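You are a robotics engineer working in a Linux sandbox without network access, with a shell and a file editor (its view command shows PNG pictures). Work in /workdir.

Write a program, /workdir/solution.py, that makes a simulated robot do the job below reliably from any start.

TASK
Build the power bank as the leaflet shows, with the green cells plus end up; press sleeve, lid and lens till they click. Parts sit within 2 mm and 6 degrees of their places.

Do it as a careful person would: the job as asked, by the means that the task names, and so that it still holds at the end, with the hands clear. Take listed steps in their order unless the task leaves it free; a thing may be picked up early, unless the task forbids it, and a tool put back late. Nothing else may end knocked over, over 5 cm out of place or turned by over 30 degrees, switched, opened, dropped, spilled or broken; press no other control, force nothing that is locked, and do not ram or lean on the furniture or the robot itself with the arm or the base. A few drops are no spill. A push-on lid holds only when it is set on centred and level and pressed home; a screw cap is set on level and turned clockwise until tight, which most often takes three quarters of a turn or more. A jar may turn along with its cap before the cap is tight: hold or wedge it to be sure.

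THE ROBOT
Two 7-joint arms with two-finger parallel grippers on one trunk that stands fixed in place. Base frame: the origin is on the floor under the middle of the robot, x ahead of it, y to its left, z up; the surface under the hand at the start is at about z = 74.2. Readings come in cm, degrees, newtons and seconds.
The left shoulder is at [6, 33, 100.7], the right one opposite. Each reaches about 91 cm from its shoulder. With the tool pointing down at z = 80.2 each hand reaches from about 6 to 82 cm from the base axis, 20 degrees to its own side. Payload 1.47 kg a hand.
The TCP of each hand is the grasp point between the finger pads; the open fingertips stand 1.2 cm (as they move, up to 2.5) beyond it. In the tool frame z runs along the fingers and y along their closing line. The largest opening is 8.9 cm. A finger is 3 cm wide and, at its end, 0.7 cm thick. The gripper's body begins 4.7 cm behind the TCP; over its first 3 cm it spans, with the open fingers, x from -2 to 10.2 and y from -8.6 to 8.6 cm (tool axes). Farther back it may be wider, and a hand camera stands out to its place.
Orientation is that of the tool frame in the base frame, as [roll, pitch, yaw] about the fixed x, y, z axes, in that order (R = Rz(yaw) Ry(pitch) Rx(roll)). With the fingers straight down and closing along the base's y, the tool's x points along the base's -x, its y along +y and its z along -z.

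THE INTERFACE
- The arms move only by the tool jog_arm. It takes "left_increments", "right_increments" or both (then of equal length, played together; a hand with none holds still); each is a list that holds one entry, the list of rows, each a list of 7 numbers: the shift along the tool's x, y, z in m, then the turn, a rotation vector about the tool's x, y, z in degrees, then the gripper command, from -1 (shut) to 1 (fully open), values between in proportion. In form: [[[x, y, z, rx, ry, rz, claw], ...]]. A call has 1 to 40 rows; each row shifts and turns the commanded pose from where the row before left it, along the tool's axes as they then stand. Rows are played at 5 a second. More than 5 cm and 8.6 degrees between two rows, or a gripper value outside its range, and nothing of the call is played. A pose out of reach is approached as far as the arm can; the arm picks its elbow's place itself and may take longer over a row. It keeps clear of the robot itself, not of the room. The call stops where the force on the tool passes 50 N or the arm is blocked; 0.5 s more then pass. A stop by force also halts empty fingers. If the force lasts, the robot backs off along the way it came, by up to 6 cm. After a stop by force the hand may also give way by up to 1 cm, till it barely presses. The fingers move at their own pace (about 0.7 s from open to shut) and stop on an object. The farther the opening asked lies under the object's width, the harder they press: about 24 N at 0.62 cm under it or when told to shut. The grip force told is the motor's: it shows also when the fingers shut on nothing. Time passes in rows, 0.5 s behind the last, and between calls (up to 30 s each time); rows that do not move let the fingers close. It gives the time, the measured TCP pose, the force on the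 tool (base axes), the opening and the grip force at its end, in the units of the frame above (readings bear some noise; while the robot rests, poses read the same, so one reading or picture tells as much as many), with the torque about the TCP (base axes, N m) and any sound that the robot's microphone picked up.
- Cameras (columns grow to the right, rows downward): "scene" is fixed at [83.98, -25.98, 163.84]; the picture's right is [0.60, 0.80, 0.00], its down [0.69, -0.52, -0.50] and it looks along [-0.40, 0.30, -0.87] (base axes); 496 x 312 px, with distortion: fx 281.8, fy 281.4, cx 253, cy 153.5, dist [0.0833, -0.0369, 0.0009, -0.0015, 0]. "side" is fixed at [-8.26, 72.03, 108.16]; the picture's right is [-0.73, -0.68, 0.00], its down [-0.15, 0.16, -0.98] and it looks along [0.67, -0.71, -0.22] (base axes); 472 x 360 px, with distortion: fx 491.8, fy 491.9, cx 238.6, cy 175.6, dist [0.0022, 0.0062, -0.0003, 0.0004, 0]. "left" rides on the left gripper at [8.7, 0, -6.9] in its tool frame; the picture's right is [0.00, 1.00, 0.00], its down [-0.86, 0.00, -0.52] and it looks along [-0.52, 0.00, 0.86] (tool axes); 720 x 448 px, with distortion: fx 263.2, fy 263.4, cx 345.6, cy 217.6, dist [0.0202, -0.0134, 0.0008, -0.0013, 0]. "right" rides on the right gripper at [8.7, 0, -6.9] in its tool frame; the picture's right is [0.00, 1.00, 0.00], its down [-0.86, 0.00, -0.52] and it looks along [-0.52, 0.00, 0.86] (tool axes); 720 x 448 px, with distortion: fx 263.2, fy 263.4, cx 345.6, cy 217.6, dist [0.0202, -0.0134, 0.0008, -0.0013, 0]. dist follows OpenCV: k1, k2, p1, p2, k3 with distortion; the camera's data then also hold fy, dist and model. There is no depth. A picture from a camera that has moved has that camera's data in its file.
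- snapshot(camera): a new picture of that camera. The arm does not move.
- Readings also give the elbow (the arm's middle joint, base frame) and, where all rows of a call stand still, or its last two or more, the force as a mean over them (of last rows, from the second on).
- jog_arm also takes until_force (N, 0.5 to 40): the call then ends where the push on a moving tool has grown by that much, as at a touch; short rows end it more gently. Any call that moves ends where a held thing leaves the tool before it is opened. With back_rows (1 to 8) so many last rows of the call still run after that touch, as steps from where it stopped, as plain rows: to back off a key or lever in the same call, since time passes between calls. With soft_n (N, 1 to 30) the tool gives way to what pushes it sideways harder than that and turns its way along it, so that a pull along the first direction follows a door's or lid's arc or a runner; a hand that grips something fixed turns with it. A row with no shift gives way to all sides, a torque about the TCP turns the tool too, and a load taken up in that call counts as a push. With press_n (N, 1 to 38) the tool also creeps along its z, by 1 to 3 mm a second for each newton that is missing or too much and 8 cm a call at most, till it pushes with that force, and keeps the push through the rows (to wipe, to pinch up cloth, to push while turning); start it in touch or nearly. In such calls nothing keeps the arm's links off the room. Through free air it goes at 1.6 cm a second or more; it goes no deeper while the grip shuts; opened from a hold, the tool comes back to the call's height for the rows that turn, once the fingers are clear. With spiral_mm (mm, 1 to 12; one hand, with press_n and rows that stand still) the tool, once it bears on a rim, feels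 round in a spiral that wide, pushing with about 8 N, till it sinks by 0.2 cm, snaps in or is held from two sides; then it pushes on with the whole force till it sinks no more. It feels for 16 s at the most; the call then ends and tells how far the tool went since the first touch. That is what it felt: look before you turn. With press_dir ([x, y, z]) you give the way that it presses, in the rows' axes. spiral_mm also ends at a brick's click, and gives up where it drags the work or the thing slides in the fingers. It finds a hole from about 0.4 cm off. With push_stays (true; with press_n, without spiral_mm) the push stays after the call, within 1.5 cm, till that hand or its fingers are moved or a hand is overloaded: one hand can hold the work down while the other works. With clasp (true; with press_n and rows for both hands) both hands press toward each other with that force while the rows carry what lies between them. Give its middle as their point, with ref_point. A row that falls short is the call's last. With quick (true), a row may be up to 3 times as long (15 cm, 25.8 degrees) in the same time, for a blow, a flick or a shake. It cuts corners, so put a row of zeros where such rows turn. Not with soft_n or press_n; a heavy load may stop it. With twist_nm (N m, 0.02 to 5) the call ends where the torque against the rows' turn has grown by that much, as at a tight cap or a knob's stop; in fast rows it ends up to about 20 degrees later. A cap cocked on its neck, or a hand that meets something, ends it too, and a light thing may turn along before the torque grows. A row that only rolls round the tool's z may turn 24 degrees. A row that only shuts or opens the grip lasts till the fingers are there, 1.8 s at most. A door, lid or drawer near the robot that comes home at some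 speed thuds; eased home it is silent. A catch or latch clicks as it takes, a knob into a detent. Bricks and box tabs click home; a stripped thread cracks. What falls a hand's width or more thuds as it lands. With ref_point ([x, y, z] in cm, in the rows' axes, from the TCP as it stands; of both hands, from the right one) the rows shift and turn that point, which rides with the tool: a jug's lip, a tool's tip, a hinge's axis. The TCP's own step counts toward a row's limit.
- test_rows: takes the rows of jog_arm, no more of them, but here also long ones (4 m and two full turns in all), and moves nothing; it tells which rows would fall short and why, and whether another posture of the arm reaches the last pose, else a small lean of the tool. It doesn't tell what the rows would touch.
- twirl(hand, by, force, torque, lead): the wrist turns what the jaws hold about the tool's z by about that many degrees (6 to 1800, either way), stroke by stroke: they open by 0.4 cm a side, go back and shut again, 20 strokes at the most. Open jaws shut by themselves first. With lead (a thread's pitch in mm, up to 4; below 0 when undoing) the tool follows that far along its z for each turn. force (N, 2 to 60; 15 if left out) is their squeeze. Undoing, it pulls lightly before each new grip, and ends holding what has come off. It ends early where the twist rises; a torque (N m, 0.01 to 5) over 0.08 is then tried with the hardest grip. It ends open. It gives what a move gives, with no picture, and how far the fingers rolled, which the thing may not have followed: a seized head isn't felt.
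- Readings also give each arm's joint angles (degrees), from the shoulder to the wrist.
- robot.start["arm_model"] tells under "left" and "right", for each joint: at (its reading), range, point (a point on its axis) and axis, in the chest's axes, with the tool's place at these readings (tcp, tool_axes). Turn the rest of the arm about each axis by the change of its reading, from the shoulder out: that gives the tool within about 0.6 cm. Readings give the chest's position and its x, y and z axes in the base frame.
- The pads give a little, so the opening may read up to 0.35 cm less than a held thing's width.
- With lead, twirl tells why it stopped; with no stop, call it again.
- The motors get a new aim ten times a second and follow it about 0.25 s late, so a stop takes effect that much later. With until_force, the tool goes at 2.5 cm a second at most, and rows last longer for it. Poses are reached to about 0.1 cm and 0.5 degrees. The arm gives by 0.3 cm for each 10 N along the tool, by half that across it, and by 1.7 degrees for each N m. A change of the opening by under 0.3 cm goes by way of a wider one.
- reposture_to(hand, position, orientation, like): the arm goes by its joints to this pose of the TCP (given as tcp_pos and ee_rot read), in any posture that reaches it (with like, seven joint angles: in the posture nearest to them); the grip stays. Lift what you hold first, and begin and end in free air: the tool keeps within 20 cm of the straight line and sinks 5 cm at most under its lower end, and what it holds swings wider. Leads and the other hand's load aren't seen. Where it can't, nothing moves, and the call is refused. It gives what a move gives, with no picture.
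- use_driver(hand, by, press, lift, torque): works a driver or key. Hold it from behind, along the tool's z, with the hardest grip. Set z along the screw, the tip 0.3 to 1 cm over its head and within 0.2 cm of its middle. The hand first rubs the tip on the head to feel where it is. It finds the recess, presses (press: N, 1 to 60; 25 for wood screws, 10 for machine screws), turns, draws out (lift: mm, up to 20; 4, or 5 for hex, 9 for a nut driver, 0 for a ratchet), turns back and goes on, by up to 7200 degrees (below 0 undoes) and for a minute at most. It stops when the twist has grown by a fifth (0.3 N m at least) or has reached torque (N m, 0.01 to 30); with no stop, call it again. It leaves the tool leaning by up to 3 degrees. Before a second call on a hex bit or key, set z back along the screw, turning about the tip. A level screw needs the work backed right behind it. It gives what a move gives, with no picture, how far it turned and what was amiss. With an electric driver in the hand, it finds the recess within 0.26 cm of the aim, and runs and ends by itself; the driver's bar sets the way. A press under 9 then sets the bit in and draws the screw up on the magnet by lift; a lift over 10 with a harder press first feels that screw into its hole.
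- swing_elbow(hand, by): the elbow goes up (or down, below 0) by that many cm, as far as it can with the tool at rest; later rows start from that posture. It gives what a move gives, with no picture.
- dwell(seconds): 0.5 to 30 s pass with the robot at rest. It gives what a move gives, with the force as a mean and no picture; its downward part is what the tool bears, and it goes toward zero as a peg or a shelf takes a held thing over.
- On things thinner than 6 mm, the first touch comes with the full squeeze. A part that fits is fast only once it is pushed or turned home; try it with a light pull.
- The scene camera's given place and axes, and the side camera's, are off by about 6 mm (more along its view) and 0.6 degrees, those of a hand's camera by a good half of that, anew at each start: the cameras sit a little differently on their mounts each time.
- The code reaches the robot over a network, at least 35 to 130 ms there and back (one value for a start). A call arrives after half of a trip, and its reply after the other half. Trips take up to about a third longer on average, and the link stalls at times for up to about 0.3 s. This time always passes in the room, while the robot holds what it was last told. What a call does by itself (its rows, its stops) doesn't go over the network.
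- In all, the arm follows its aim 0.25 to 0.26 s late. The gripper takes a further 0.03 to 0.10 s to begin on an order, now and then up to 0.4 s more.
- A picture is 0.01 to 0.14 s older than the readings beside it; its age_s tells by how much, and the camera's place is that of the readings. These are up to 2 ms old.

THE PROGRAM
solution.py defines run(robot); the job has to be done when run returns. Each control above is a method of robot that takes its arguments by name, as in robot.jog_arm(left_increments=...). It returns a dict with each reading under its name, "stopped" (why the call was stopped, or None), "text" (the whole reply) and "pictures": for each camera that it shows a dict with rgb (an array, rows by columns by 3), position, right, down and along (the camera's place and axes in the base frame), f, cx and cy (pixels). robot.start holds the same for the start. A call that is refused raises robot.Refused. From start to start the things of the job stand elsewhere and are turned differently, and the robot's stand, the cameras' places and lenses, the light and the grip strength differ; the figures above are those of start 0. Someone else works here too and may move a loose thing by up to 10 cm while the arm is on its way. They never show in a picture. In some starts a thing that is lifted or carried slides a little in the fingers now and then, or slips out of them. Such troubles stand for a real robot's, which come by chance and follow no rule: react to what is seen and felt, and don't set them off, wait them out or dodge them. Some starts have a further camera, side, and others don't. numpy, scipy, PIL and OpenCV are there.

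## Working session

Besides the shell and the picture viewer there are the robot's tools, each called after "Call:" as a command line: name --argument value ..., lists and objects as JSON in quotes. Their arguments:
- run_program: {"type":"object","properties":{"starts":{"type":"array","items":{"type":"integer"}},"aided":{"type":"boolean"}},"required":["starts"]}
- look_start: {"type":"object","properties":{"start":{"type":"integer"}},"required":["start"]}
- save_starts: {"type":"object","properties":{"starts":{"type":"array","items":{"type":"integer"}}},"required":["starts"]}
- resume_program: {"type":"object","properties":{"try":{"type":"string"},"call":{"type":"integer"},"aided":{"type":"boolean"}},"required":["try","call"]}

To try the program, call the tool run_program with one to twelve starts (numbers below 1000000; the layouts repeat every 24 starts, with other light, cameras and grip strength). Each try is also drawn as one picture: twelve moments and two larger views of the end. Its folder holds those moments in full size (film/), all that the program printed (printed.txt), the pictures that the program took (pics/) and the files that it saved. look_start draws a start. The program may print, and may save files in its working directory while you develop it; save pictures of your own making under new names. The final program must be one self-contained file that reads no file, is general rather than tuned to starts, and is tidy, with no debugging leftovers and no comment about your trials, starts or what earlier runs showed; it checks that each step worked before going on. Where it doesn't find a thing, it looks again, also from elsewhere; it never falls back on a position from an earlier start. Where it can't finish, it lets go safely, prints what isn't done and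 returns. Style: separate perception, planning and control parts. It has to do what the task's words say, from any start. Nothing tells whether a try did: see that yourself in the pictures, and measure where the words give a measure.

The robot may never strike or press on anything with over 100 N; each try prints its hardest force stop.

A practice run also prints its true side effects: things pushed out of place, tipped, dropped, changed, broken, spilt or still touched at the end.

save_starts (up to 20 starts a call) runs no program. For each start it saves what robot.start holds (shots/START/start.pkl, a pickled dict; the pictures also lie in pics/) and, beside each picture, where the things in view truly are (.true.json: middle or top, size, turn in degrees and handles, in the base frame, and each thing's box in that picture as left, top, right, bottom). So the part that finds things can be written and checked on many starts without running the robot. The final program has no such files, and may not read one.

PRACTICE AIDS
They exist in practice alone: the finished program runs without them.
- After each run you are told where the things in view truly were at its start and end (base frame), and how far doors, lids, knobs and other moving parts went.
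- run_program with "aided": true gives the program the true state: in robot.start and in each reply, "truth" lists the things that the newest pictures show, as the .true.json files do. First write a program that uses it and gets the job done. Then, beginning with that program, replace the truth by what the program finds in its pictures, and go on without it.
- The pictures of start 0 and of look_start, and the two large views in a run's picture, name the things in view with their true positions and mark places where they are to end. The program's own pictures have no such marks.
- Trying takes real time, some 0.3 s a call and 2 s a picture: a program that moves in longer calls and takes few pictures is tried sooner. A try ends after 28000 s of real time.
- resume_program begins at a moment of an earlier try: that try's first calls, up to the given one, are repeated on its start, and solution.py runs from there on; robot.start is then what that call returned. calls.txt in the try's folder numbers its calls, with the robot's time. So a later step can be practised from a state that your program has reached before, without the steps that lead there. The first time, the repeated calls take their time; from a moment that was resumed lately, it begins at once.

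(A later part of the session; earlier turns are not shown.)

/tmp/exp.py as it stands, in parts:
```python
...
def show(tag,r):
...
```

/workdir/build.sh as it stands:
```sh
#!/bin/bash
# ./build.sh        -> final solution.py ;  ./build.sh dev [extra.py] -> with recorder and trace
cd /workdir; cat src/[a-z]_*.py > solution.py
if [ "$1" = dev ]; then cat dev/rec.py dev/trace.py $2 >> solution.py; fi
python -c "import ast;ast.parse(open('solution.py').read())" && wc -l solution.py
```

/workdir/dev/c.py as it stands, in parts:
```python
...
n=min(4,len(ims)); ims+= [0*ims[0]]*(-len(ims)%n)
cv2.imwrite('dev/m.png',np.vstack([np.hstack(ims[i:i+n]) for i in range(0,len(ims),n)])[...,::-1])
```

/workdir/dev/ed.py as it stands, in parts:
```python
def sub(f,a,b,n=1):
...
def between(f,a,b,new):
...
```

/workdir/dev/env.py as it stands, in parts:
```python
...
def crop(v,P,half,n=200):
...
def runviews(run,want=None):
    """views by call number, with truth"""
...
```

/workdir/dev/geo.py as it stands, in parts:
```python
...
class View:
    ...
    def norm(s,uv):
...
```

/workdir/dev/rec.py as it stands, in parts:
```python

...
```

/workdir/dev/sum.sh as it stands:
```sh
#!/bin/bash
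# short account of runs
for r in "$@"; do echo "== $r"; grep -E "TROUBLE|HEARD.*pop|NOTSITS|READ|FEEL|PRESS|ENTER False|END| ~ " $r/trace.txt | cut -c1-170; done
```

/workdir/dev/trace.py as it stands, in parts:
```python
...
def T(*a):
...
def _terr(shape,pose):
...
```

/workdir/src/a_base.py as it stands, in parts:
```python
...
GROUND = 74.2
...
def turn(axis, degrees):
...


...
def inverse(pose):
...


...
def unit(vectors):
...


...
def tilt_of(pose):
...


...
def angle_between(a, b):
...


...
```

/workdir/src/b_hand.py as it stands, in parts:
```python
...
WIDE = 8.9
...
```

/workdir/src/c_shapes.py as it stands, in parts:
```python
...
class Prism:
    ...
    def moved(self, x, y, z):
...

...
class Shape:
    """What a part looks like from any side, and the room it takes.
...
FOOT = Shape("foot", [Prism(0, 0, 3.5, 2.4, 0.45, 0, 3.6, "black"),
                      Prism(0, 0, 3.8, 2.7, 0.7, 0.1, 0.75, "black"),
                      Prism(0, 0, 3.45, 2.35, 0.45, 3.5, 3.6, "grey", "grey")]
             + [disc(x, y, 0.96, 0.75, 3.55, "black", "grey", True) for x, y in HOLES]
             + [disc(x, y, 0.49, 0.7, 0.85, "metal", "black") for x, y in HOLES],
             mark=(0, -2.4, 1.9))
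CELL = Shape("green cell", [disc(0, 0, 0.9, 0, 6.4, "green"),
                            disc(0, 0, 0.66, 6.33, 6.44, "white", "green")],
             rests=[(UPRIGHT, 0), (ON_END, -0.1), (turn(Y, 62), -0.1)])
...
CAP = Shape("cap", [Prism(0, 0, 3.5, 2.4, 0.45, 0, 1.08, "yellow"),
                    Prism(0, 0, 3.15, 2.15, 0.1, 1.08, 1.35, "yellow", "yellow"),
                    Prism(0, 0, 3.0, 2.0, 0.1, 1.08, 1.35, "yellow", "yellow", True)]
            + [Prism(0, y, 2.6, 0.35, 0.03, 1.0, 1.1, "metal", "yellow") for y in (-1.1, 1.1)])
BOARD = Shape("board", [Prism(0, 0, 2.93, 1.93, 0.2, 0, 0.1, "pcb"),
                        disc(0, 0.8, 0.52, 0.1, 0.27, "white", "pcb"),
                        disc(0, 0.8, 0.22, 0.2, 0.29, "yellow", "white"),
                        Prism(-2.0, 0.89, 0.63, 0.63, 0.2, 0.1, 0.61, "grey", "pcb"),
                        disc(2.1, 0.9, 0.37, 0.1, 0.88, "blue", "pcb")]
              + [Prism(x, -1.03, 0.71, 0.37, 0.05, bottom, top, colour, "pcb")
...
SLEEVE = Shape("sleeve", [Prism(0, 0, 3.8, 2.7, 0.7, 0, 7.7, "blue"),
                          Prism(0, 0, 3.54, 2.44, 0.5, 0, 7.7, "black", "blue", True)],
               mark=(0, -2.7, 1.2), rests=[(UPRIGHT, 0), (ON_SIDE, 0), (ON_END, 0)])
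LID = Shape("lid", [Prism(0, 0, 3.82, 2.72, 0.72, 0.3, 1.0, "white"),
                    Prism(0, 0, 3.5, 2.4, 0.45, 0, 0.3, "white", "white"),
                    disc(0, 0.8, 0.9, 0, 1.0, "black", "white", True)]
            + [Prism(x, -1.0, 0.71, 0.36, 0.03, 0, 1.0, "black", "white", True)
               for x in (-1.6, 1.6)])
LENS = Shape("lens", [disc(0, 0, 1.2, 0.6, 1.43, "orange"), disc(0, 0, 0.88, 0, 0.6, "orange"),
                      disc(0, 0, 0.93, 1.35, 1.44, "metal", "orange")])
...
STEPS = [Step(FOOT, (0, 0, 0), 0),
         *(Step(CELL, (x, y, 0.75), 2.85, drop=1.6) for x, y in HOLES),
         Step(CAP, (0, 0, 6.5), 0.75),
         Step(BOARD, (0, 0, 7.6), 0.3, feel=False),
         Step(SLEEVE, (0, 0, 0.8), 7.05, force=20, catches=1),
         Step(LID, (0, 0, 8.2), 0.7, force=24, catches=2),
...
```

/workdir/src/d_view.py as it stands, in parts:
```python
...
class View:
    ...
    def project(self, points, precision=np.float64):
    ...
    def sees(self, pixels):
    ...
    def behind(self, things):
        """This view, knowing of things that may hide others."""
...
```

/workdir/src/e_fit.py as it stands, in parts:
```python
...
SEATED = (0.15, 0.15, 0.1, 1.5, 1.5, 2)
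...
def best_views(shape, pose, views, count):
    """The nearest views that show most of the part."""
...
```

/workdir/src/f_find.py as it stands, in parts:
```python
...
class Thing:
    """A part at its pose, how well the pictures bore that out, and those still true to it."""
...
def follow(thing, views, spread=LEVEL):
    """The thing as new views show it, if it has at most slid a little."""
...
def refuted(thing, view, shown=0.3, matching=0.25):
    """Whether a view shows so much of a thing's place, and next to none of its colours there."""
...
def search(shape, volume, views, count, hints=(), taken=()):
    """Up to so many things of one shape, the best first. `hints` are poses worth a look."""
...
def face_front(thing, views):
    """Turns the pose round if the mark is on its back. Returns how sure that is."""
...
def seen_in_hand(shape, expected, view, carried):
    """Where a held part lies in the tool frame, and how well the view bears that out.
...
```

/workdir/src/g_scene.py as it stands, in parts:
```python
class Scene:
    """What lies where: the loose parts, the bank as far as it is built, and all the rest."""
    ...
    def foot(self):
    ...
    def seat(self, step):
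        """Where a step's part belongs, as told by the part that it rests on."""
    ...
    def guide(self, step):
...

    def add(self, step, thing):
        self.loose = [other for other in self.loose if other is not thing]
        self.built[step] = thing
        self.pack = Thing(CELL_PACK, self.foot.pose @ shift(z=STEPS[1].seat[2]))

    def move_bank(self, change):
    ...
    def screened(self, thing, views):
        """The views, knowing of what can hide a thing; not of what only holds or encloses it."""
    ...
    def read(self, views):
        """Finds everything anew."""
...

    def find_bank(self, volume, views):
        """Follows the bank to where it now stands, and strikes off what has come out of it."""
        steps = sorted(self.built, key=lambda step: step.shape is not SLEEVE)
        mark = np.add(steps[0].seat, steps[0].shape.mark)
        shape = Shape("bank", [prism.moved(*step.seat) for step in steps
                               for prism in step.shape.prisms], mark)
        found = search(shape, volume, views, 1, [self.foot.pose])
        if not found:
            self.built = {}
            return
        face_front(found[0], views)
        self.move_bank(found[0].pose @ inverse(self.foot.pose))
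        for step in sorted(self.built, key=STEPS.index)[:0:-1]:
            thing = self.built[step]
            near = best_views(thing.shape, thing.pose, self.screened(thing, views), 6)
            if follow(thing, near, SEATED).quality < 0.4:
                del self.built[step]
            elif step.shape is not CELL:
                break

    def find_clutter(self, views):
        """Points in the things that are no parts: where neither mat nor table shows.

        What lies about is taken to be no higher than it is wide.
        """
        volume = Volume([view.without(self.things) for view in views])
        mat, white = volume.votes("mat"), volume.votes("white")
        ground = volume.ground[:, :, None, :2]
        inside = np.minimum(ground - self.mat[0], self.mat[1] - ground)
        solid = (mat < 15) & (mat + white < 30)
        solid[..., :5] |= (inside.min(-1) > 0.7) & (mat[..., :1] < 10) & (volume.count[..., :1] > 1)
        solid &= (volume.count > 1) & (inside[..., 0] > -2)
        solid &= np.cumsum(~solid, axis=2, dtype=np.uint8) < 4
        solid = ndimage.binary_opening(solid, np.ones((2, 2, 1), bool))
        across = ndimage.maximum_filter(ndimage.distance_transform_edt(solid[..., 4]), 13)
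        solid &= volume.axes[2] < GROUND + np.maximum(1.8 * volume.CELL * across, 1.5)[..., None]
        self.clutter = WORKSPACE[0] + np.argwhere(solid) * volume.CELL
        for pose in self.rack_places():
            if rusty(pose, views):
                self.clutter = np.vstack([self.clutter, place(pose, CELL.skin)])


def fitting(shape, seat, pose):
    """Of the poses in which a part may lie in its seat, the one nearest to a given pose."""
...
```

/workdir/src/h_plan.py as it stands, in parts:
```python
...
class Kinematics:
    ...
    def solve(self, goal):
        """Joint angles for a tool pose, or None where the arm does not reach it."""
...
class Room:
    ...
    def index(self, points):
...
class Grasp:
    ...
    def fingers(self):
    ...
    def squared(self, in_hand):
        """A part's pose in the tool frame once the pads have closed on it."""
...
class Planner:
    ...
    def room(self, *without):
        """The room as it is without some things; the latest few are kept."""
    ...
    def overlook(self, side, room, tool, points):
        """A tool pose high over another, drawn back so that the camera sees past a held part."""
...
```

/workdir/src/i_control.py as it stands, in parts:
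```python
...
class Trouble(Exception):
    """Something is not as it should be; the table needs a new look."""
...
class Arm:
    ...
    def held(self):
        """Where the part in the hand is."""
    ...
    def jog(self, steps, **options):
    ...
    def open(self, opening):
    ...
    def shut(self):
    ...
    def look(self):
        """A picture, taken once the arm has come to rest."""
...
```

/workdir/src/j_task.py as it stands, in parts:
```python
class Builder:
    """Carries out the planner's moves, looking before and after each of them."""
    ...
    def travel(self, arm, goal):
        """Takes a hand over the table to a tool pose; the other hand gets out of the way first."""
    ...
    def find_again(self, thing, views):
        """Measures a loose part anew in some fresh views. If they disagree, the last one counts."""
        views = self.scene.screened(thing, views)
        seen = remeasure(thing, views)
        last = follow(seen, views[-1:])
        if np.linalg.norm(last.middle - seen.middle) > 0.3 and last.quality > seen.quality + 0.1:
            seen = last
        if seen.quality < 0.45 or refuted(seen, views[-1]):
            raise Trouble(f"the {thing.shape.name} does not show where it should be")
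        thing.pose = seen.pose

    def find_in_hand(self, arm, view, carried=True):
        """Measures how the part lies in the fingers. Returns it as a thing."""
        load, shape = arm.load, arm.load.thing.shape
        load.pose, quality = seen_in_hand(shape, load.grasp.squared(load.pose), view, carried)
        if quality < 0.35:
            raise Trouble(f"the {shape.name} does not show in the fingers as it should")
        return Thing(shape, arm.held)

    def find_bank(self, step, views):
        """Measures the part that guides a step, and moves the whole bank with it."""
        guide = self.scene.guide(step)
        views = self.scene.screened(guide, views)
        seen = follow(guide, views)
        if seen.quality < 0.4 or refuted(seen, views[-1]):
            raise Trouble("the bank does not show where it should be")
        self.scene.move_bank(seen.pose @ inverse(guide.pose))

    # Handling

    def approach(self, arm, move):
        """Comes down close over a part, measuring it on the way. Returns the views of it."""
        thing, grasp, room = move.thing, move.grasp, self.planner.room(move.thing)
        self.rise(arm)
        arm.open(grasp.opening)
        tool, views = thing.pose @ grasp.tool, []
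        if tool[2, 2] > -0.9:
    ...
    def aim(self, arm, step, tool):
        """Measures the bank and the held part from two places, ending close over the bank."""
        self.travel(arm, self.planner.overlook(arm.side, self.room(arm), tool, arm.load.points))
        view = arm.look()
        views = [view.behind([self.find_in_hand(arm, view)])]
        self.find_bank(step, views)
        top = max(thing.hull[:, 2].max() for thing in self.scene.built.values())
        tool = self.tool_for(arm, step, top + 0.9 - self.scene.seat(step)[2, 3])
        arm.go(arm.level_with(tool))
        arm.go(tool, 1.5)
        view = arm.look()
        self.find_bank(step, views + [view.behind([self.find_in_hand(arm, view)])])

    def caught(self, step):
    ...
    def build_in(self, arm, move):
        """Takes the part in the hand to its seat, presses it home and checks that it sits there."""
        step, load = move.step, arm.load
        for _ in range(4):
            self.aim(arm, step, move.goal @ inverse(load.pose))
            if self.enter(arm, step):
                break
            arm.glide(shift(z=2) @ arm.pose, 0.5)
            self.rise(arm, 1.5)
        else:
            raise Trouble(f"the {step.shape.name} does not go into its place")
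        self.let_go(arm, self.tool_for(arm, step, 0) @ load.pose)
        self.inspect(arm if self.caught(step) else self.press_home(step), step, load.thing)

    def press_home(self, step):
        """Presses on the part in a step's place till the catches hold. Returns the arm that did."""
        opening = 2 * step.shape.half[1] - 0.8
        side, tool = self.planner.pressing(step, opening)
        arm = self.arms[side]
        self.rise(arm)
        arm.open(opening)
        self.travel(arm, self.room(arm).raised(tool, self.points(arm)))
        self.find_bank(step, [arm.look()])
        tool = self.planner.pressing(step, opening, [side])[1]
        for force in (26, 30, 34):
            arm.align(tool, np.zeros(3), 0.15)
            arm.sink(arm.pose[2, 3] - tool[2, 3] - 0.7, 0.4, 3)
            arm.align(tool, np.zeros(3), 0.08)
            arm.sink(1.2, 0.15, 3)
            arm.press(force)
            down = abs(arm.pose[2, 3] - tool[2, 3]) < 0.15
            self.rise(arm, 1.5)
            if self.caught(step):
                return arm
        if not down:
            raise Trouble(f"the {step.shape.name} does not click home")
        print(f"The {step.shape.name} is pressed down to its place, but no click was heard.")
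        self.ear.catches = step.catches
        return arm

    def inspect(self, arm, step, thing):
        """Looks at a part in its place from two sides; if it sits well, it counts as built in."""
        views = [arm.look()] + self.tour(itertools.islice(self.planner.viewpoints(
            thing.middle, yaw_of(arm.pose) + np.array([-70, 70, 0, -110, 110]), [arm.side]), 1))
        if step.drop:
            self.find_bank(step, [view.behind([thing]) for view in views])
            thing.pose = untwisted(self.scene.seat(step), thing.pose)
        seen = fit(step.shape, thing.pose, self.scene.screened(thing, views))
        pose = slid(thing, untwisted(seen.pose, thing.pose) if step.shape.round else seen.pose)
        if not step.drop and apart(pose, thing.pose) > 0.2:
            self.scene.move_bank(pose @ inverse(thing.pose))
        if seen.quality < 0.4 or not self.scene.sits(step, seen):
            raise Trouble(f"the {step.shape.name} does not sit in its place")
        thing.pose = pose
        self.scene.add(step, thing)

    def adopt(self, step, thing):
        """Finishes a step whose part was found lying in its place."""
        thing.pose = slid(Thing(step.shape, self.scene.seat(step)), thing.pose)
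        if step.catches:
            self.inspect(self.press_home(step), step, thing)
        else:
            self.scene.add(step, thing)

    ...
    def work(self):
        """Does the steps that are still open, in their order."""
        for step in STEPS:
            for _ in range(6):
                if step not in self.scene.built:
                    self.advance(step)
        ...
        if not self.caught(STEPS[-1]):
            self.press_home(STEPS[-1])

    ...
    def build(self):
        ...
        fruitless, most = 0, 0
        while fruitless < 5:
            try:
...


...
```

```bash
cd /workdir && cat > /tmp/p.py <<'EOF'
import sys; sys.path.insert(0,'dev'); from ed import *
sub('j','if seen.quality < 0.45 or refuted(seen, views[-1]):','if seen.quality < 0.36 or refuted(seen, views[-1]):')
between('j','    def find_in_hand(','    # Handling','''    def find_in_hand(self, arm, view, carried=True):
        """Measures how the part lies in the fingers. Returns it as a thing.

        Where it was gripped, other things may hide it; once carried, it has to show.
        """
        load, shape = arm.load, arm.load.thing.shape
        pose, quality = seen_in_hand(shape, load.grasp.squared(load.pose), view, carried)
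        if quality > 0.35:
            load.pose = pose
        elif carried:
            raise Trouble(f"the {shape.name} does not show in the fingers as it should")
        return Thing(shape, arm.held)

    def find_bank(self, guide, views):
        """Measures one part of the bank, and moves the whole bank with it."""
        views = self.scene.screened(guide, views)
        seen = follow(guide, views)
        if seen.quality < 0.4 or refuted(seen, views[-1]):
            raise Trouble("the bank does not show where it should be")
        self.scene.move_bank(seen.pose @ inverse(guide.pose))
        guide.pose = seen.pose

''')
sub('j','''        self.find_bank(step, views)
        top''','''        self.find_bank(self.scene.guide(step), views)
        top''')
sub('j','''        self.find_bank(step, views + [view.behind([self.find_in_hand(arm, view)])])
''','''        views.append(view.behind([self.find_in_hand(arm, view)]))
        self.find_bank(self.scene.guide(step), views)
''')
sub('j','''            self.find_bank(step, [view.behind([thing]) for view in views])''','''            self.find_bank(self.scene.foot, [view.behind([thing]) for view in views])''')
sub('j','''        self.inspect(arm if self.caught(step) else self.press_home(step), step, load.thing)

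    def press_home(self, step):''','''        if not self.caught(step):
            arm = self.press_home(step, load.thing)
        self.inspect(arm, step, load.thing)

    def press_home(self, step, thing):''')
sub('j','''        self.find_bank(step, [arm.look()])
''','''        self.find_bank(self.scene.guide(step) if step.shape.round else thing, [arm.look()])
        thing.pose = fitting(step.shape, self.scene.seat(step), thing.pose)
''')
sub('j','self.inspect(self.press_home(step), step, thing)','self.inspect(self.press_home(step, thing), step, thing)')
sub('j','self.press_home(STEPS[-1])','self.press_home(STEPS[-1], self.scene.built[STEPS[-1]])')
sub('j','while fruitless < 5:','while fruitless < 7:')
sub('g','''    def add(self, step, thing):
''','''    def add(self, step, thing):
        """Counts a part as built in. One that fits either way round is taken to face the front."""
        if self.built:
            thing.pose = fitting(step.shape, thing.pose, self.foot.pose)
''')
between('g','    def find_bank(','    def find_clutter(','''    def bank_shape(self, count):
        """The shape of the bank with its built parts and so many of the next ones."""
        steps = [*self.built, *[step for step in STEPS if step not in self.built][:count]]
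        marked = max((step for step in steps if step.shape.mark), key=STEPS.index)
        return Shape("bank", [prism.moved(*step.seat) for step in sorted(steps, key=STEPS.index,
                                                                         reverse=False)
                              for prism in step.shape.prisms],
                     np.add(marked.seat, marked.shape.mark))

''')
EOF
grep -n "def find_bank" -A 22 src/g_scene.py | head -30; cat dev/ed.py
```

```text
122:    def find_bank(self, volume, views):
123-        """Follows the bank to where it now stands, and strikes off what has come out of it."""
124-        steps = sorted(self.built, key=lambda step: step.shape is not SLEEVE)
125-        mark = np.add(steps[0].seat, steps[0].shape.mark)
126-        shape = Shape("bank", [prism.moved(*step.seat) for step in steps
127-                               for prism in step.shape.prisms], mark)
128-        found = search(shape, volume, views, 1, [self.foot.pose])
129-        if not found:
130-            self.built = {}
131-            return
132-        face_front(found[0], views)
133-        self.move_bank(found[0].pose @ inverse(self.foot.pose))
134-        for step in sorted(self.built, key=STEPS.index)[:0:-1]:
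135-            thing = self.built[step]
136-            near = best_views(thing.shape, thing.pose, self.screened(thing, views), 6)
137-            if follow(thing, near, SEATED).quality < 0.4:
138-                del self.built[step]
139-            elif step.shape is not CELL:
140-                break
141-
142-    def find_clutter(self, views):
143-        """Points in the things that are no parts: where neither mat nor table shows.
144-
def sub(f,a,b,n=1):
    f='src/'+[x for x in __import__('os').listdir('src') if x.startswith(f)][0]
    s=open(f).read(); assert s.count(a)==n,(f,a,s.count(a)); open(f,'w').write(s.replace(a,b))
def between(f,a,b,new):
    f='src/'+[x for x in __import__('os').listdir('src') if x.startswith(f)][0]
    s=open(f).read(); assert s.count(a)==1,(f,a,s.count(a)); i=s.index(a); j=s.index(b,i+len(a)) if b else len(s)
    open(f,'w').write(s[:i]+new+s[j:])
```

```bash
cd /workdir && python - <<'EOF'
s=open('/tmp/p.py').read()
i=s.index("between('g','    def find_bank(")
s=s[:i]+'''between('g','    def find_bank(','    def find_clutter(',\'\'\'    def find_bank(self, volume, views):
        """Follows the bank to where it now stands; the next part may already be lying on it.

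        A bank that does not show is given up only if the foot shows by itself.
        """
        steps = sorted(self.built, key=STEPS.index)
        coming = [step for step in STEPS if step not in steps][:1]
        shapes = [assembly(steps)] + [assembly([*steps, step]) for step in coming if not step.drop]
        found = [bank for shape in shapes
                 for bank in search(shape, volume, views, 1, [self.foot.pose])]
        if not found:
            if any(foot.quality > 0.68 for foot in search(FOOT, volume, views, 1)):
                self.built = {}
            return
        bank = max(found, key=lambda thing: thing.quality)
        bank.pose = fitting(CAP, bank.pose, self.foot.pose)
        if angle_between(bank.pose, self.foot.pose) > 30:
            face_front(bank, views)
        self.move_bank(bank.pose @ inverse(self.foot.pose))
        if bank.shape is shapes[0]:
            self.strike_off(steps[1:], views)

    def strike_off(self, steps, views):
        """Of the parts of these steps, counts those as not built in that have come out again."""
        for step in reversed(steps):
            thing = self.built[step]
            near = best_views(thing.shape, thing.pose, self.screened(thing, views), 6)
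            if follow(thing, near, SEATED).quality < 0.4:
                del self.built[step]
            elif step.shape is not CELL:
                break

\'\'\')
sub('g',\'\'\'def fitting(shape, seat, pose):\'\'\',\'\'\'def assembly(steps):
    """The shape of the bank with the parts of these steps."""
    steps = sorted(steps, key=lambda step: step.shape is not SLEEVE)
    return Shape("bank", [prism.moved(*step.seat) for step in steps for prism in step.shape.prisms],
                 np.add(steps[0].seat, steps[0].shape.mark))


def either_way(pose, like):
    """A pose, or the same turned by a half about its z, whichever is nearer to another."""
    return pose @ turn(Z, 180) if pose[:3, 0] @ like[:3, 0] < 0 else pose


def fitting(shape, seat, pose):\'\'\')
sub('g',"    return seat @ turn(Z, 180) if shape is CAP and seat[:3, 0] @ pose[:3, 0] < 0 else seat","    return either_way(seat, pose) if shape is CAP else seat")
sub('g',"bank.pose = fitting(CAP, bank.pose, self.foot.pose)","bank.pose = either_way(bank.pose, self.foot.pose)")
'''
open('/tmp/p.py','w').write(s)
EOF
python /tmp/p.py && cat > dev/x_drop.py <<'EOF'

_rng = np.random.default_rng()
_todo = {CAP: .8, BOARD: .8, SLEEVE: .8, LID: .8, LENS: .8}
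def _maybe_drop(b, arm, goal):
    shape = arm.load.thing.shape
    if _rng.random() < _todo.pop(shape, 0):
        f = _rng.uniform(0.1, 1.15)
        here = arm.pose; mid = goal.copy(); mid[:3, 3] = here[:3, 3] + f * (goal[:3, 3] - here[:3, 3]); mid[2, 3] = goal[2, 3]
        if b.planner.arms[arm.side].solve(mid) is None: mid = goal
        b.travel(arm, mid)
        T('DROP', shape.name, arm.held[:3, 3], 'f%.2f' % f)
        arm.load = None; arm.claw = float(2 * min(arm.opening + 0.7, WIDE) / WIDE - 1)
        d = arm.pose[:3, :3].T @ unit((goal[:3, 3] - here[:3, 3]) * [1, 1, 0])
        arm.jog([np.r_[d * 2, 0, 0, 0]] * 3)
        arm.shut()
        raise Trouble('forced drop')
_aim = Builder.aim
def _aim2(b, arm, step, tool):
    _maybe_drop(b, arm, b.planner.overlook(arm.side, b.room(arm), tool, arm.load.points))
    return _aim(b, arm, step, tool)
Builder.aim = _aim2
_read = Scene.read
def _read2(s, v):
    _read(s, v)
    for t in s.loose:
        if t.shape is not CELL and (tilt_of(t.pose) > 3 or t.pose[2, 3] > GROUND + .3): T('  ODD', t.shape.name, t.pose[:3, 3], _terr(t.shape, t.pose))
Scene.read = _read2
EOF
sed -i 's/READ|FEEL/READ|DROP|ODD|FEEL/' dev/sum.sh; ./build.sh dev dev/x_drop.py
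```

```text
2402 solution.py
```

Call:
run_program --starts '[0,1,7,11,13,19]' --aided true

```text
start 0: the program ran to its end; ended at 2333 s after 1374 calls; force stops 0; side effects: none; picture: runs/029_start0/film.png
truly, at the start (base frame, cm): power bank foot middle [38.9, 12.3, 76.0], turned 82.0 degrees; green cell middle [60.4, 30.2, 77.4], turned -48.0 degrees; green cell middle [38.8, 28.2, 77.4], turned 45.0 degrees; green cell middle [40.8, -4.2, 77.4], turned -129.0 degrees; green cell middle [58.9, 26.4, 77.4], turned 90.0 degrees; green cell middle [66.0, 18.5, 77.4], turned -149.0 degrees; green cell middle [56.7, -14.2, 77.4], turned -176.0 degrees; yellow contact cap middle [61.3, 9.6, 74.9], turned 73.0 degrees; green charger board middle [53.4, -21.6, 74.8], turned -118.0 degrees; blue sleeve middle [37.0, -12.4, 78.0], turned -7.0 degrees; white top lid middle [65.4, -19.3, 74.7], turned -100.0 degrees; orange torch lens middle [51.3, -4.2, 74.9], turned -53.0 degrees; rusty cell middle [49.1, 18.1, 77.9], turned -90.0 degrees; rusty cell middle [53.9, 22.9, 77.9], turned -90.0 degrees; cell rack middle [51.5, 20.5, 75.3], turned -90.0 degrees; cross screwdriver middle [49.5, 40.0, 75.5], turned 0.0 degrees
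truly, at the end (base frame, cm): power bank foot middle [38.0, 5.8, 76.0], turned -88.0 degrees; green cell middle [37.0, 3.6, 78.2], turned 113.0 degrees; green cell middle [39.1, 5.9, 78.2], turned -168.0 degrees; green cell middle [39.1, 8.1, 78.2], turned 47.0 degrees; green cell middle [36.8, 8.0, 78.2], turned 54.0 degrees; green cell middle [36.9, 5.7, 78.2], turned -14.0 degrees; green cell middle [39.3, 3.6, 78.2], turned -13.0 degrees; yellow contact cap middle [38.1, 5.8, 81.4], turned -87.0 degrees; green charger board middle [50.0, -17.4, 74.7], turned -14.0 degrees; blue sleeve middle [37.0, -12.4, 78.0], turned -7.0 degrees; white top lid middle [65.4, -19.3, 74.7], turned -100.0 degrees; orange torch lens middle [51.3, -4.2, 74.9], turned -53.0 degrees; cross screwdriver middle [49.5, 40.0, 75.5], turned 0.0 degrees; parts stand middle [43.5, -25.0, 74.8], turned -90.0 degrees; blue face plate middle [49.5, 52.0, 74.6], turned 0.0 degrees; rusty cell middle [53.9, 22.9, 77.9], turned -90.0 degrees
Looking again, as forced drop.
Looking again, as forced drop.
Looking again, as the board is not to be found.
Looking again, as the board is not to be found.
Looking again, as the board is not to be found.
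Looking again, as the board is not to be found.
Looking again, as the board is not to be found.
Looking again, as the board is not to be found.
Not built in: board, sleeve, lid, lens.

start 1: the program ran to its end; ended at 2148 s after 1238 calls; force stops 0; side effects: none; picture: runs/029_start1/film.png
truly, at the start (base frame, cm): power bank foot middle [57.7, -8.2, 76.0], turned -61.0 degrees; green cell middle [40.0, 19.7, 77.4], turned -91.0 degrees; green cell middle [46.4, 9.8, 77.4], turned 91.0 degrees; green cell middle [48.4, -20.2, 77.4], turned -118.0 degrees; green cell middle [73.7, 21.5, 77.4], turned -7.0 degrees; green cell middle [66.7, 11.5, 77.4], turned -27.0 degrees; green cell middle [47.5, -1.0, 77.4], turned 54.0 degrees; yellow contact cap middle [64.8, -36.1, 74.9], turned -2.0 degrees; green charger board middle [66.6, -11.8, 74.8], turned 95.0 degrees; blue sleeve middle [60.9, -21.9, 78.0], turned 173.0 degrees; white top lid middle [67.0, 3.3, 74.7], turned -84.0 degrees; orange torch lens middle [39.8, -25.8, 74.9], turned 49.0 degrees; rusty cell middle [54.1, 13.1, 77.9], turned -90.0 degrees; parts stand middle [48.5, -30.0, 74.8], turned -90.0 degrees; rusty cell middle [58.9, 17.9, 77.9], turned -90.0 degrees; cell rack middle [56.5, 15.5, 75.3], turned -90.0 degrees
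truly, at the end (base frame, cm): power bank foot middle [52.5, -10.2, 76.0], turned -90.0 degrees; green cell middle [51.4, -10.2, 78.2], turned -106.0 degrees; green cell middle [53.6, -12.4, 78.2], turned 75.0 degrees; green cell middle [53.6, -10.3, 78.2], turned 45.0 degrees; green cell middle [51.4, -12.4, 78.2], turned -41.0 degrees; green cell middle [51.4, -8.0, 78.2], turned -39.0 degrees; green cell middle [53.6, -8.1, 78.2], turned -165.0 degrees; yellow contact cap middle [59.9, -11.5, 74.9], turned -94.0 degrees; green charger board middle [66.6, -11.8, 74.8], turned 95.0 degrees; blue sleeve middle [60.9, -21.9, 78.0], turned 173.0 degrees; white top lid middle [67.0, 3.3, 74.7], turned -84.0 degrees; orange torch lens middle [39.8, -25.8, 74.9], turned 49.0 degrees; parts stand middle [48.5, -30.0, 74.8], turned -90.0 degrees; cross screwdriver middle [54.5, 35.0, 75.5], turned 0.0 degrees; blue face plate middle [54.5, 47.0, 74.6], turned 0.0 degrees; rusty cell middle [58.9, 17.9, 77.9], turned -90.0 degrees
Looking again, as forced drop.
Looking again, as the cap is not to be found.
Looking again, as the cap is not to be found.
Looking again, as the cap is not to be found.
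Looking again, as the cap is not to be found.
Looking again, as the cap is not to be found.
Looking again, as the cap is not to be found.
Not built in: cap, board, sleeve, lid, lens.

start 7: the program ran to its end; ended at 2217 s after 1279 calls; force stops 0; side effects: pb board on the floor; picture: runs/029_start7/film.png
truly, at the start (base frame, cm): power bank foot middle [45.0, 16.6, 76.0], turned -121.0 degrees; green cell middle [38.8, 26.2, 77.4], turned 153.0 degrees; green cell middle [54.1, 17.9, 77.9], turned -90.0 degrees; green cell middle [39.1, -3.4, 77.4], turned 180.0 degrees; green cell middle [65.0, 19.7, 77.4], turned -25.0 degrees; green cell middle [66.9, -3.2, 77.4], turned -83.0 degrees; green cell middle [60.2, 2.2, 77.4], turned 105.0 degrees; yellow contact cap middle [41.3, -20.6, 74.9], turned -27.0 degrees; green charger board middle [45.7, -11.0, 74.8], turned -10.0 degrees; blue sleeve middle [62.0, -35.5, 78.0], turned 138.0 degrees; white top lid middle [58.9, -8.6, 74.7], turned -95.0 degrees; orange torch lens middle [46.3, -5.4, 74.9], turned 142.0 degrees; rusty cell middle [54.1, 13.1, 77.9], turned -90.0 degrees; rusty cell middle [58.9, 17.9, 77.9], turned -90.0 degrees; cell rack middle [56.5, 15.5, 75.3], turned -90.0 degrees; cross screwdriver middle [54.5, 35.0, 75.5], turned 0.0 degrees
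truly, at the end (base frame, cm): power bank foot middle [42.7, 5.8, 76.0], turned -93.0 degrees; green cell middle [41.7, 8.0, 78.2], turned -43.0 degrees; green cell middle [43.8, 5.7, 78.2], turned 138.0 degrees; green cell middle [43.9, 7.9, 78.2], turned -16.0 degrees; green cell middle [41.5, 3.6, 78.2], turned 134.0 degrees; green cell middle [41.6, 5.9, 78.2], turned 102.0 degrees; green cell middle [43.7, 3.5, 78.2], turned -110.0 degrees; yellow contact cap middle [42.7, 5.8, 81.4], turned 88.0 degrees; green charger board middle [-0.7, 46.1, 0.5], turned -12.0 degrees; blue sleeve middle [62.0, -35.5, 78.0], turned 138.0 degrees; white top lid middle [58.9, -8.6, 74.7], turned -95.0 degrees; orange torch lens middle [46.3, -5.4, 74.9], turned 142.0 degrees; parts stand middle [48.5, -30.0, 74.8], turned -90.0 degrees; cross screwdriver middle [54.5, 35.0, 75.5], turned 0.0 degrees; blue face plate middle [54.5, 47.0, 74.6], turned 0.0 degrees; rusty cell middle [58.9, 17.9, 77.9], turned -90.0 degrees
Looking again, as forced drop.
Looking again, as the board is not to be found.
Looking again, as the board is not to be found.
Looking again, as the board is not to be found.
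Looking again, as the board is not to be found.
Looking again, as the board is not to be found.
Looking again, as the board is not to be found.
Not built in: board, sleeve, lid, lens.

start 11: the program ran to its end; ended at 3850 s after 2323 calls; force stops 0; side effects: none; picture: runs/029_start11/film.png
truly, at the start (base frame, cm): power bank foot middle [65.3, -8.7, 76.0], turned -32.0 degrees; green cell middle [50.0, 20.0, 77.4], turned -104.0 degrees; green cell middle [43.9, 12.2, 77.4], turned 80.0 degrees; green cell middle [49.4, -26.5, 77.4], turned 144.0 degrees; green cell middle [73.6, 19.5, 77.4], turned 142.0 degrees; green cell middle [61.6, 7.4, 77.9], turned -89.0 degrees; green cell middle [59.3, -25.1, 77.4], turned -159.0 degrees; yellow contact cap middle [46.3, -6.2, 74.9], turned 101.0 degrees; green charger board middle [57.7, -39.4, 75.6], turned -40.0 degrees; blue sleeve middle [77.0, -39.1, 78.0], turned 106.0 degrees; white top lid middle [67.2, -21.9, 74.7], turned 68.0 degrees; orange torch lens middle [42.8, 5.4, 74.9], turned -117.0 degrees; rusty cell middle [56.8, 7.3, 77.9], turned -89.0 degrees; parts stand middle [53.7, -39.7, 74.8], turned -126.0 degrees; rusty cell middle [61.6, 12.2, 77.9], turned -89.0 degrees; cell rack middle [59.2, 9.7, 75.3], turned -89.0 degrees
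truly, at the end (base frame, cm): power bank foot middle [59.3, -8.5, 76.0], turned -91.0 degrees; green cell middle [58.2, -8.5, 78.2], turned -136.0 degrees; green cell middle [58.2, -6.3, 78.2], turned 74.0 degrees; green cell middle [60.3, -10.8, 78.2], turned -44.0 degrees; green cell middle [58.1, -10.7, 78.2], turned 116.0 degrees; green cell middle [60.4, -8.6, 78.2], turned -44.0 degrees; green cell middle [60.4, -6.4, 78.2], turned -16.0 degrees; yellow contact cap middle [59.3, -8.5, 81.4], turned -91.0 degrees; green charger board middle [59.3, -8.5, 82.4], turned -91.0 degrees; blue sleeve middle [59.3, -8.5, 78.8], turned -91.0 degrees; white top lid middle [59.2, -8.5, 82.9], turned -91.0 degrees; orange torch lens middle [76.8, -8.9, 75.3], turned -71.0 degrees; blue face plate middle [54.5, 42.0, 74.6], turned 0.0 degrees; cross screwdriver middle [54.5, 30.0, 75.5], turned 0.0 degrees; parts stand middle [53.7, -39.7, 74.8], turned -126.0 degrees; plate screw middle [43.0, 65.0, 75.6], turned -90.0 degrees
Looking again, as forced drop.
Looking again, as the board does not show where it should be.
Looking again, as forced drop.
Looking again, as the sleeve does not click home.
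Looking again, as the sleeve does not click home.
Looking again, as the sleeve does not click home.
The sleeve is pressed down to its place, but no click was heard.
Looking again, as forced drop.
The lid is pressed down to its place, but no click was heard.
Looking again, as forced drop.
Looking again, as the lens is not to be found.
Looking again, as the lens is not to be found.
Looking again, as the lens is not to be found.
Looking again, as the lens is not to be found.
Looking again, as the lens is not to be found.
Looking again, as the lens is not to be found.
Not built in: lens.

start 13: the program ran to its end; ended at 1298 s after 803 calls; force stops 0; side effects: none; picture: runs/029_start13/film.png
truly, at the start (base frame, cm): power bank foot middle [48.6, 3.1, 76.0], turned -98.0 degrees; green cell middle [47.7, 17.2, 77.4], turned -115.0 degrees; green cell middle [57.1, 27.9, 77.9], turned -99.0 degrees; green cell middle [40.5, -16.5, 77.4], turned -110.0 degrees; green cell middle [73.0, 19.0, 77.4], turned -34.0 degrees; green cell middle [61.1, 22.4, 77.9], turned -99.0 degrees; green cell middle [61.8, 4.3, 77.4], turned 12.0 degrees; yellow contact cap middle [39.1, -27.6, 74.9], turned 55.0 degrees; green charger board middle [62.3, -18.8, 74.8], turned 154.0 degrees; blue sleeve middle [40.0, -4.3, 78.0], turned 75.0 degrees; white top lid middle [59.5, -3.5, 74.7], turned 25.0 degrees; orange torch lens middle [65.0, 11.2, 74.9], turned 25.0 degrees; parts stand middle [48.5, -25.0, 74.8], turned -90.0 degrees; rusty cell middle [56.4, 23.2, 77.9], turned -99.0 degrees; rusty cell middle [61.9, 27.2, 77.9], turned -99.0 degrees; cell rack middle [59.1, 25.2, 75.3], turned -99.0 degrees
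truly, at the end (base frame, cm): power bank foot middle [48.8, 2.4, 76.0], turned -99.0 degrees; green cell middle [49.8, 2.2, 78.2], turned 8.0 degrees; green cell middle [47.7, 2.6, 78.2], turned 134.0 degrees; green cell middle [49.5, 0.1, 78.2], turned 38.0 degrees; green cell middle [47.3, 0.4, 78.2], turned 132.0 degrees; green cell middle [48.0, 4.8, 78.2], turned 129.0 degrees; green cell middle [50.3, 4.4, 78.2], turned 156.0 degrees; yellow contact cap middle [48.8, 2.4, 81.4], turned 81.0 degrees; green charger board middle [48.8, 2.4, 82.4], turned -99.0 degrees; blue sleeve middle [48.8, 2.4, 78.9], turned -99.0 degrees; white top lid middle [48.8, 2.4, 82.9], turned -99.0 degrees; orange torch lens middle [49.6, 2.3, 83.6], turned -169.0 degrees; cross screwdriver middle [54.5, 40.0, 75.5], turned 0.0 degrees; parts stand middle [48.5, -25.0, 74.8], turned -90.0 degrees; blue face plate middle [54.5, 52.0, 74.6], turned 0.0 degrees; rusty cell middle [56.4, 23.2, 77.9], turned -99.0 degrees
Looking again, as forced drop.
Looking again, as forced drop.
Looking again, as forced drop.
The power bank is built.

start 19: the program ran to its end; ended at 2325 s after 1369 calls; force stops 0; side effects: none; picture: runs/029_start19/film.png
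truly, at the start (base frame, cm): power bank foot middle [59.2, 1.5, 76.0], turned -90.0 degrees; green cell middle [46.6, 27.6, 77.4], turned -149.0 degrees; green cell middle [38.7, 10.9, 77.4], turned 154.0 degrees; green cell middle [45.7, -2.2, 77.4], turned 170.0 degrees; green cell middle [65.8, 22.4, 77.4], turned 4.0 degrees; green cell middle [59.4, 15.6, 77.9], turned -90.0 degrees; green cell middle [71.4, -15.1, 77.4], turned -88.0 degrees; yellow contact cap middle [59.0, -24.2, 74.9], turned 27.0 degrees; green charger board middle [70.2, 2.8, 74.8], turned -74.0 degrees; blue sleeve middle [58.4, -12.0, 78.0], turned -144.0 degrees; white top lid middle [66.7, -35.2, 74.7], turned -82.0 degrees; orange torch lens middle [72.9, 15.7, 74.9], turned 177.0 degrees; rusty cell middle [54.6, 15.6, 77.9], turned -90.0 degrees; parts stand middle [48.5, -30.0, 74.8], turned -90.0 degrees; rusty cell middle [59.4, 20.4, 77.9], turned -90.0 degrees; cell rack middle [57.0, 18.0, 75.3], turned -90.0 degrees
truly, at the end (base frame, cm): power bank foot middle [54.8, -0.2, 76.0], turned -91.0 degrees; green cell middle [53.7, -2.4, 78.2], turned -23.0 degrees; green cell middle [55.8, -2.5, 78.2], turned -43.0 degrees; green cell middle [56.0, 2.0, 78.2], turned -17.0 degrees; green cell middle [53.7, -0.1, 78.2], turned 164.0 degrees; green cell middle [55.8, -0.2, 78.2], turned 130.0 degrees; green cell middle [53.7, 2.0, 78.2], turned 60.0 degrees; yellow contact cap middle [54.0, -27.2, 74.9], turned 99.0 degrees; green charger board middle [70.2, 2.8, 74.8], turned -74.0 degrees; blue sleeve middle [58.4, -12.0, 78.0], turned -144.0 degrees; white top lid middle [66.7, -35.2, 74.7], turned -82.0 degrees; orange torch lens middle [72.9, 15.7, 74.9], turned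 177.0 degrees; cross screwdriver middle [54.5, 35.0, 75.5], turned 0.0 degrees; parts stand middle [48.5, -30.0, 74.8], turned -90.0 degrees; blue face plate middle [54.5, 47.0, 74.6], turned 0.0 degrees; rusty cell middle [59.4, 20.4, 77.9], turned -90.0 degrees
Looking again, as the foot does not show where it should be.
Looking again, as the foot has left the fingers.
Looking again, as forced drop.
Looking again, as the cap is not to be found.
Looking again, as the cap is not to be found.
Looking again, as the cap is not to be found.
Looking again, as the cap is not to be found.
Looking again, as the cap is not to be found.
Looking again, as the cap is not to be found.
Not built in: cap, board, sleeve, lid, lens.
```

```bash
cd /workdir && cat > dev/drops.py <<'EOF'
from env import *
import re
for run in sorted(sum((glob.glob(a) for a in sys.argv[1:]),[])):
    tr=open(run+'/trace.txt').read().split('\n'); L=load(run,False)
    for l in tr:
        m=re.match(r'#(\d+) (?:DROP (\w+) (.*)|TROUBLE the (.*) has left)',l)
        if m:
            i=int(m[1]); name=m[2] or m[4]; seen=[]
            for j in range(i+3,min(i+80,len(L))):
                r=L[j][2]
                if isinstance(r,dict) and L[j][0]=='snapshot': seen+=[t for t in r.get('truth') or [] if name in t['name']]
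            print(run[5:],i,name,m[3] or 'REAL','->',[(t['centre'],t['tilt'],t['yaw']) for t in seen[-1:]],[L[j][2].get('heard') for j in range(i,i+5) if isinstance(L[j][2],dict) and L[j][2].get('heard')])
EOF
python dev/drops.py 'runs/029*'; dev/sum.sh runs/029_start11 | cut -c1-140 | head -50; grep -h ODD runs/029_start{0,1,7,13,19}/trace.txt | head
```

```text
029_start0 299 cap [51.75  5.28 85.01] f0.42 -> [([51.0, 5.0, 74.9], 0, -79.0)] ['thud']
029_start0 409 board [ 50.64 -17.29  85.1 ] f0.18 -> [([50.0, -17.4, 74.7], 168, -14.0)] ['thud']
029_start1 315 cap [ 56.01 -13.04  84.97] f0.71 -> [([59.9, -11.5, 74.9], 180, -94.0)] []
029_start11 349 board [ 58.49 -22.76  84.96] f0.71 -> [([49.1, -24.5, 74.8], 0, -64.0)] ['thud']
029_start11 563 sleeve [54.62 -5.18 86.03] f0.71 -> [([51.5, -5.5, 76.9], 90, -117.0)] []
029_start11 1192 lid [ 66.42 -15.61  86.09] f0.47 -> [([66.7, -15.7, 74.7], 0, -84.0)] []
029_start11 1363 lens [62.55 -8.67 86.4 ] f1.03 -> [([76.8, -8.9, 75.3], 112, -71.0)] []
029_start13 364 cap [ 40.44 -23.92  84.99] f0.16 -> [([41.1, -23.1, 74.9], 0, -100.0)] ['thud']
029_start13 478 board [55.12 -1.4  85.04] f0.62 -> [([53.5, -2.6, 75.5], 21, -141.0)] []
029_start13 630 sleeve [42.75 -4.1  86.1 ] f0.35 -> [([42.8, -4.1, 78.0], 0, -99.0)] ['thud']
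029_start19 148 foot REAL -> [([55.0, -0.1, 86.8], 0, -90.0)] []
029_start19 446 cap [ 58.12 -18.55  84.96] f0.18 -> [([54.0, -27.2, 74.9], 180, 99.0)] []
029_start7 344 board [43.97 -5.31 84.95] f0.60 -> [([-0.7, 46.1, 0.5], 168, -12.0)] ['thud, thud']
== runs/029_start11
#62 READ 20 missing [] built 0 doubt ['board'] oard0.70 foot0.88 eeve0.95 cap0.93 lid0.93 lens0.84 cell0.96 cell0.95 cell0.90 cell0.89 cell0
#62   ODD board [ 57.49 -39.43  74.93] err[-0.09 -0.13 -0.05] y-0.3 t14.2/15
#75 READ 24 missing [] built 0 doubt ['board'] oard0.81 foot0.88 eeve0.94 cap0.93 lid0.92 lens0.84 cell0.96 cell0.95 cell0.90 cell0.89 cell0
#75   ODD board [ 57.51 -39.4   74.95] err[-0.06 -0.1  -0.02] y-0.2 t14.4/15
#75 MOVE foot right (65.2,-8.7,78.4 y-32 t0) ~ (58.7,-9.0,78.4 y-90 t0) c0.0 o6.1 cpu52 wall160
#349 DROP board [ 58.49 -22.76  84.96] f0.71
#351 TROUBLE forced drop
#414 READ 20 missing [] built 8 doubt [] oard0.76 eeve0.94 lid0.94 lens0.83
#424 TROUBLE the board does not show where it should be
#487 READ 20 missing [] built 8 doubt [] oard0.81 eeve0.94 lid0.94 lens0.82
#522 MOVE sleeve right (77.1,-39.1,80.6 y107 t24) ~ (45.5,-12.0,80.6 y-180 t25) c1.8 o6.8 cpu111 wall632
#563 DROP sleeve [54.62 -5.18 86.03] f0.71
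#565 TROUBLE forced drop
#628 READ 20 missing [] built 9 doubt ['sleeve'] eeve0.90 lid0.93 lens0.82
#628   ODD sleeve [48.05 -3.77 76.89] err[-0.02 -0.01  0.01] y-179.8 t89.8/90
#641 READ 24 missing [] built 9 doubt ['sleeve'] eeve0.95 lid0.94 lens0.80
#641   ODD sleeve [48.06 -3.79 76.91] err[-0.   -0.02  0.02] y-179.8 t89.8/90
#641 MOVE sleeve right (51.5,-5.5,78.1 y-27 t0) ~ (45.7,-12.0,78.0 y90 t0) c2.0 o8.9 cpu147 wall787
#662 MOVE sleeve right (45.7,-10.9,78.5 y90 t55) ~ (45.7,-13.7,79.1 y90 t35) c6.5 o8.9 cpu148 wall822
#714   FEEL went [ 0.22  0.59 -4.37] F [ 0.3 -1.6 -0.6]  ['stopped in row 3 (right hand): it sank and bears again, or is held from two sides
#715   FEEL went [ 0.   -0.41 -2.41] F [ 0.2 -1.6  1.2]  ['stopped in row 3 (right hand): it sank and bears again, or is held from two sides
#718 PRESS sleeve
#745 TROUBLE the sleeve does not click home
#808 READ 20 missing [] built 9 doubt [] eeve0.90 lid0.94 lens0.83
#808   ODD sleeve [58.58 -8.95 74.98] err[-0.01 -0.07  0.03] y0.1 t0.4/180
#808 MOVE sleeve left (58.6,-9.0,82.0 y90 t0) ~ (44.7,17.0,81.2 y-180 t0) c8.0 o6.8 cpu166 wall996
#857   FEEL went [ 0.22  0.   -4.01] F [-1.7  0.7  0.4]  ['stopped in row 3 (left hand): it sank and bears again, or is held from two sides;
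#858   FEEL went [-0.48  0.3  -2.72] F [-1.8  0.6  1.2]  ['stopped in row 3 (left hand): it sank and bears again, or is held from two sides;
#862 PRESS sleeve
#888 TROUBLE the sleeve does not click home
#951 READ 20 missing [] built 9 doubt [] eeve0.92 lid0.93 lens0.82
#951   ODD sleeve [58.25 -8.88 74.99] err[-0.02 -0.09  0.04] y-179.6 t0.4/180
#951 MOVE sleeve left (58.3,-8.9,82.0 y88 t0) ~ (44.7,17.0,81.2 y-180 t0) c8.0 o6.8 cpu187 wall1176
#998   FEEL went [-0.17 -0.09 -2.77] F [-0.6  0.3  0.3]  ['stopped in row 3 (left hand): it sank and bears again, or is held from two sides;
#1000   FEEL went [0.33 0.74 0.03] F [ 0.6 -2.1  6.8]  []
#1004 PRESS sleeve
#1032 TROUBLE the sleeve does not click home
#1095 READ 20 missing [] built 9 doubt [] eeve0.90 lid0.93 lens0.83
#1095   ODD sleeve [58.63 -8.32 74.99] err[-0.05 -0.04  0.04] y-0.5 t0.4/180
#1095 MOVE sleeve right (58.7,-8.4,81.5 y-2 t0) ~ (46.7,-14.0,80.7 y90 t0) c8.7 o8.9 cpu207 wall1375
#1142   FEEL went [ 0.48 -0.18 -4.28] F [-1.2  1.  -0.7]  ['stopped in row 3 (right hand): it sank and bears again, or is held from two side
#1143   FEEL went [-0.25  0.03 -2.56] F [-0.4  0.2 -0.7]  ['stopped in row 3 (right hand): it sank and bears again, or is held from two side
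#1147 PRESS sleeve
#1192 DROP lid [ 66.42 -15.61  86.09] f0.47
#1194 TROUBLE forced drop
#1258 READ 20 missing [] built 10 doubt [] lid0.94 lens0.82
#1258 MOVE lid right (66.7,-15.8,76.7 y96 t0) ~ (46.7,-13.0,76.7 y0 t0) c0.0 o6.8 cpu229 wall1582
#1310   FEEL went [ 0.04 -0.02 -0.01] F [0.7 1.1 7.3] n1 []
#1312   FEEL went [ 0.09 -0.07  0.03] F [-4.3  1.4 10.3] n1 []
#474   ODD lens [51.17 -4.27 74.32] err[-0.07 -0.    0.14] y0.0 t7.3/0
#543   ODD board [53.68 -2.81 74.85] err[ 0.05 -0.03 -0.05] y-0.1 t20.8/21
#557   ODD board [53.71 -2.83 74.84] err[ 0.06 -0.03 -0.06] y0.2 t22.4/21
```

```bash
cd /workdir && cat > dev/near.py <<'EOF'
"""python dev/near.py run:from:to:x,y,z,half:n ...  the n nearest clear views of a point"""
from env import *
rows=[]
for a in sys.argv[1:]:
    p=a.split(':'); L=load('runs/'+p[0],False); ks=[i for i,(n,k,r) in enumerate(L) if n=='snapshot' and int(p[1])<=i<=int(p[2])]; del L
    V=runviews('runs/'+p[0],ks); *P,h=map(float,p[3].split(',')); P=np.array(P)
    ok=[k for k in V if V[k].sees(V[k].project(P+h*.6*np.array([X,Y,-X,-Y]))).all()]
    ok=sorted(ok,key=lambda k:np.linalg.norm(V[k].eye-P))[:5]; ims=[]
    for k in ok:
        v=V[k]; im=np.ascontiguousarray(np.uint8(np.clip(crop(v,P,h,280)*v.gain*1.15,0,255))); cv2.putText(im,'%s #%d'%(p[0][4:],k),(3,15),0,.5,(255,0,255),1); ims.append(im)
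    rows.append(np.hstack(ims+[0*ims[0]]*(5-len(ims))))
cv2.imwrite('dev/m.png',np.vstack(rows)[...,::-1])
EOF
python dev/near.py 029_start1:320:480:59.9,-11.5,74.9,4.6 029_start0:415:570:50,-17.4,74.7,4 029_start11:1368:1530:76.8,-8.9,75.3,2.2 029_start11:566:660:51.5,-5.5,76.9,6.5
```

```text
(no output)
```

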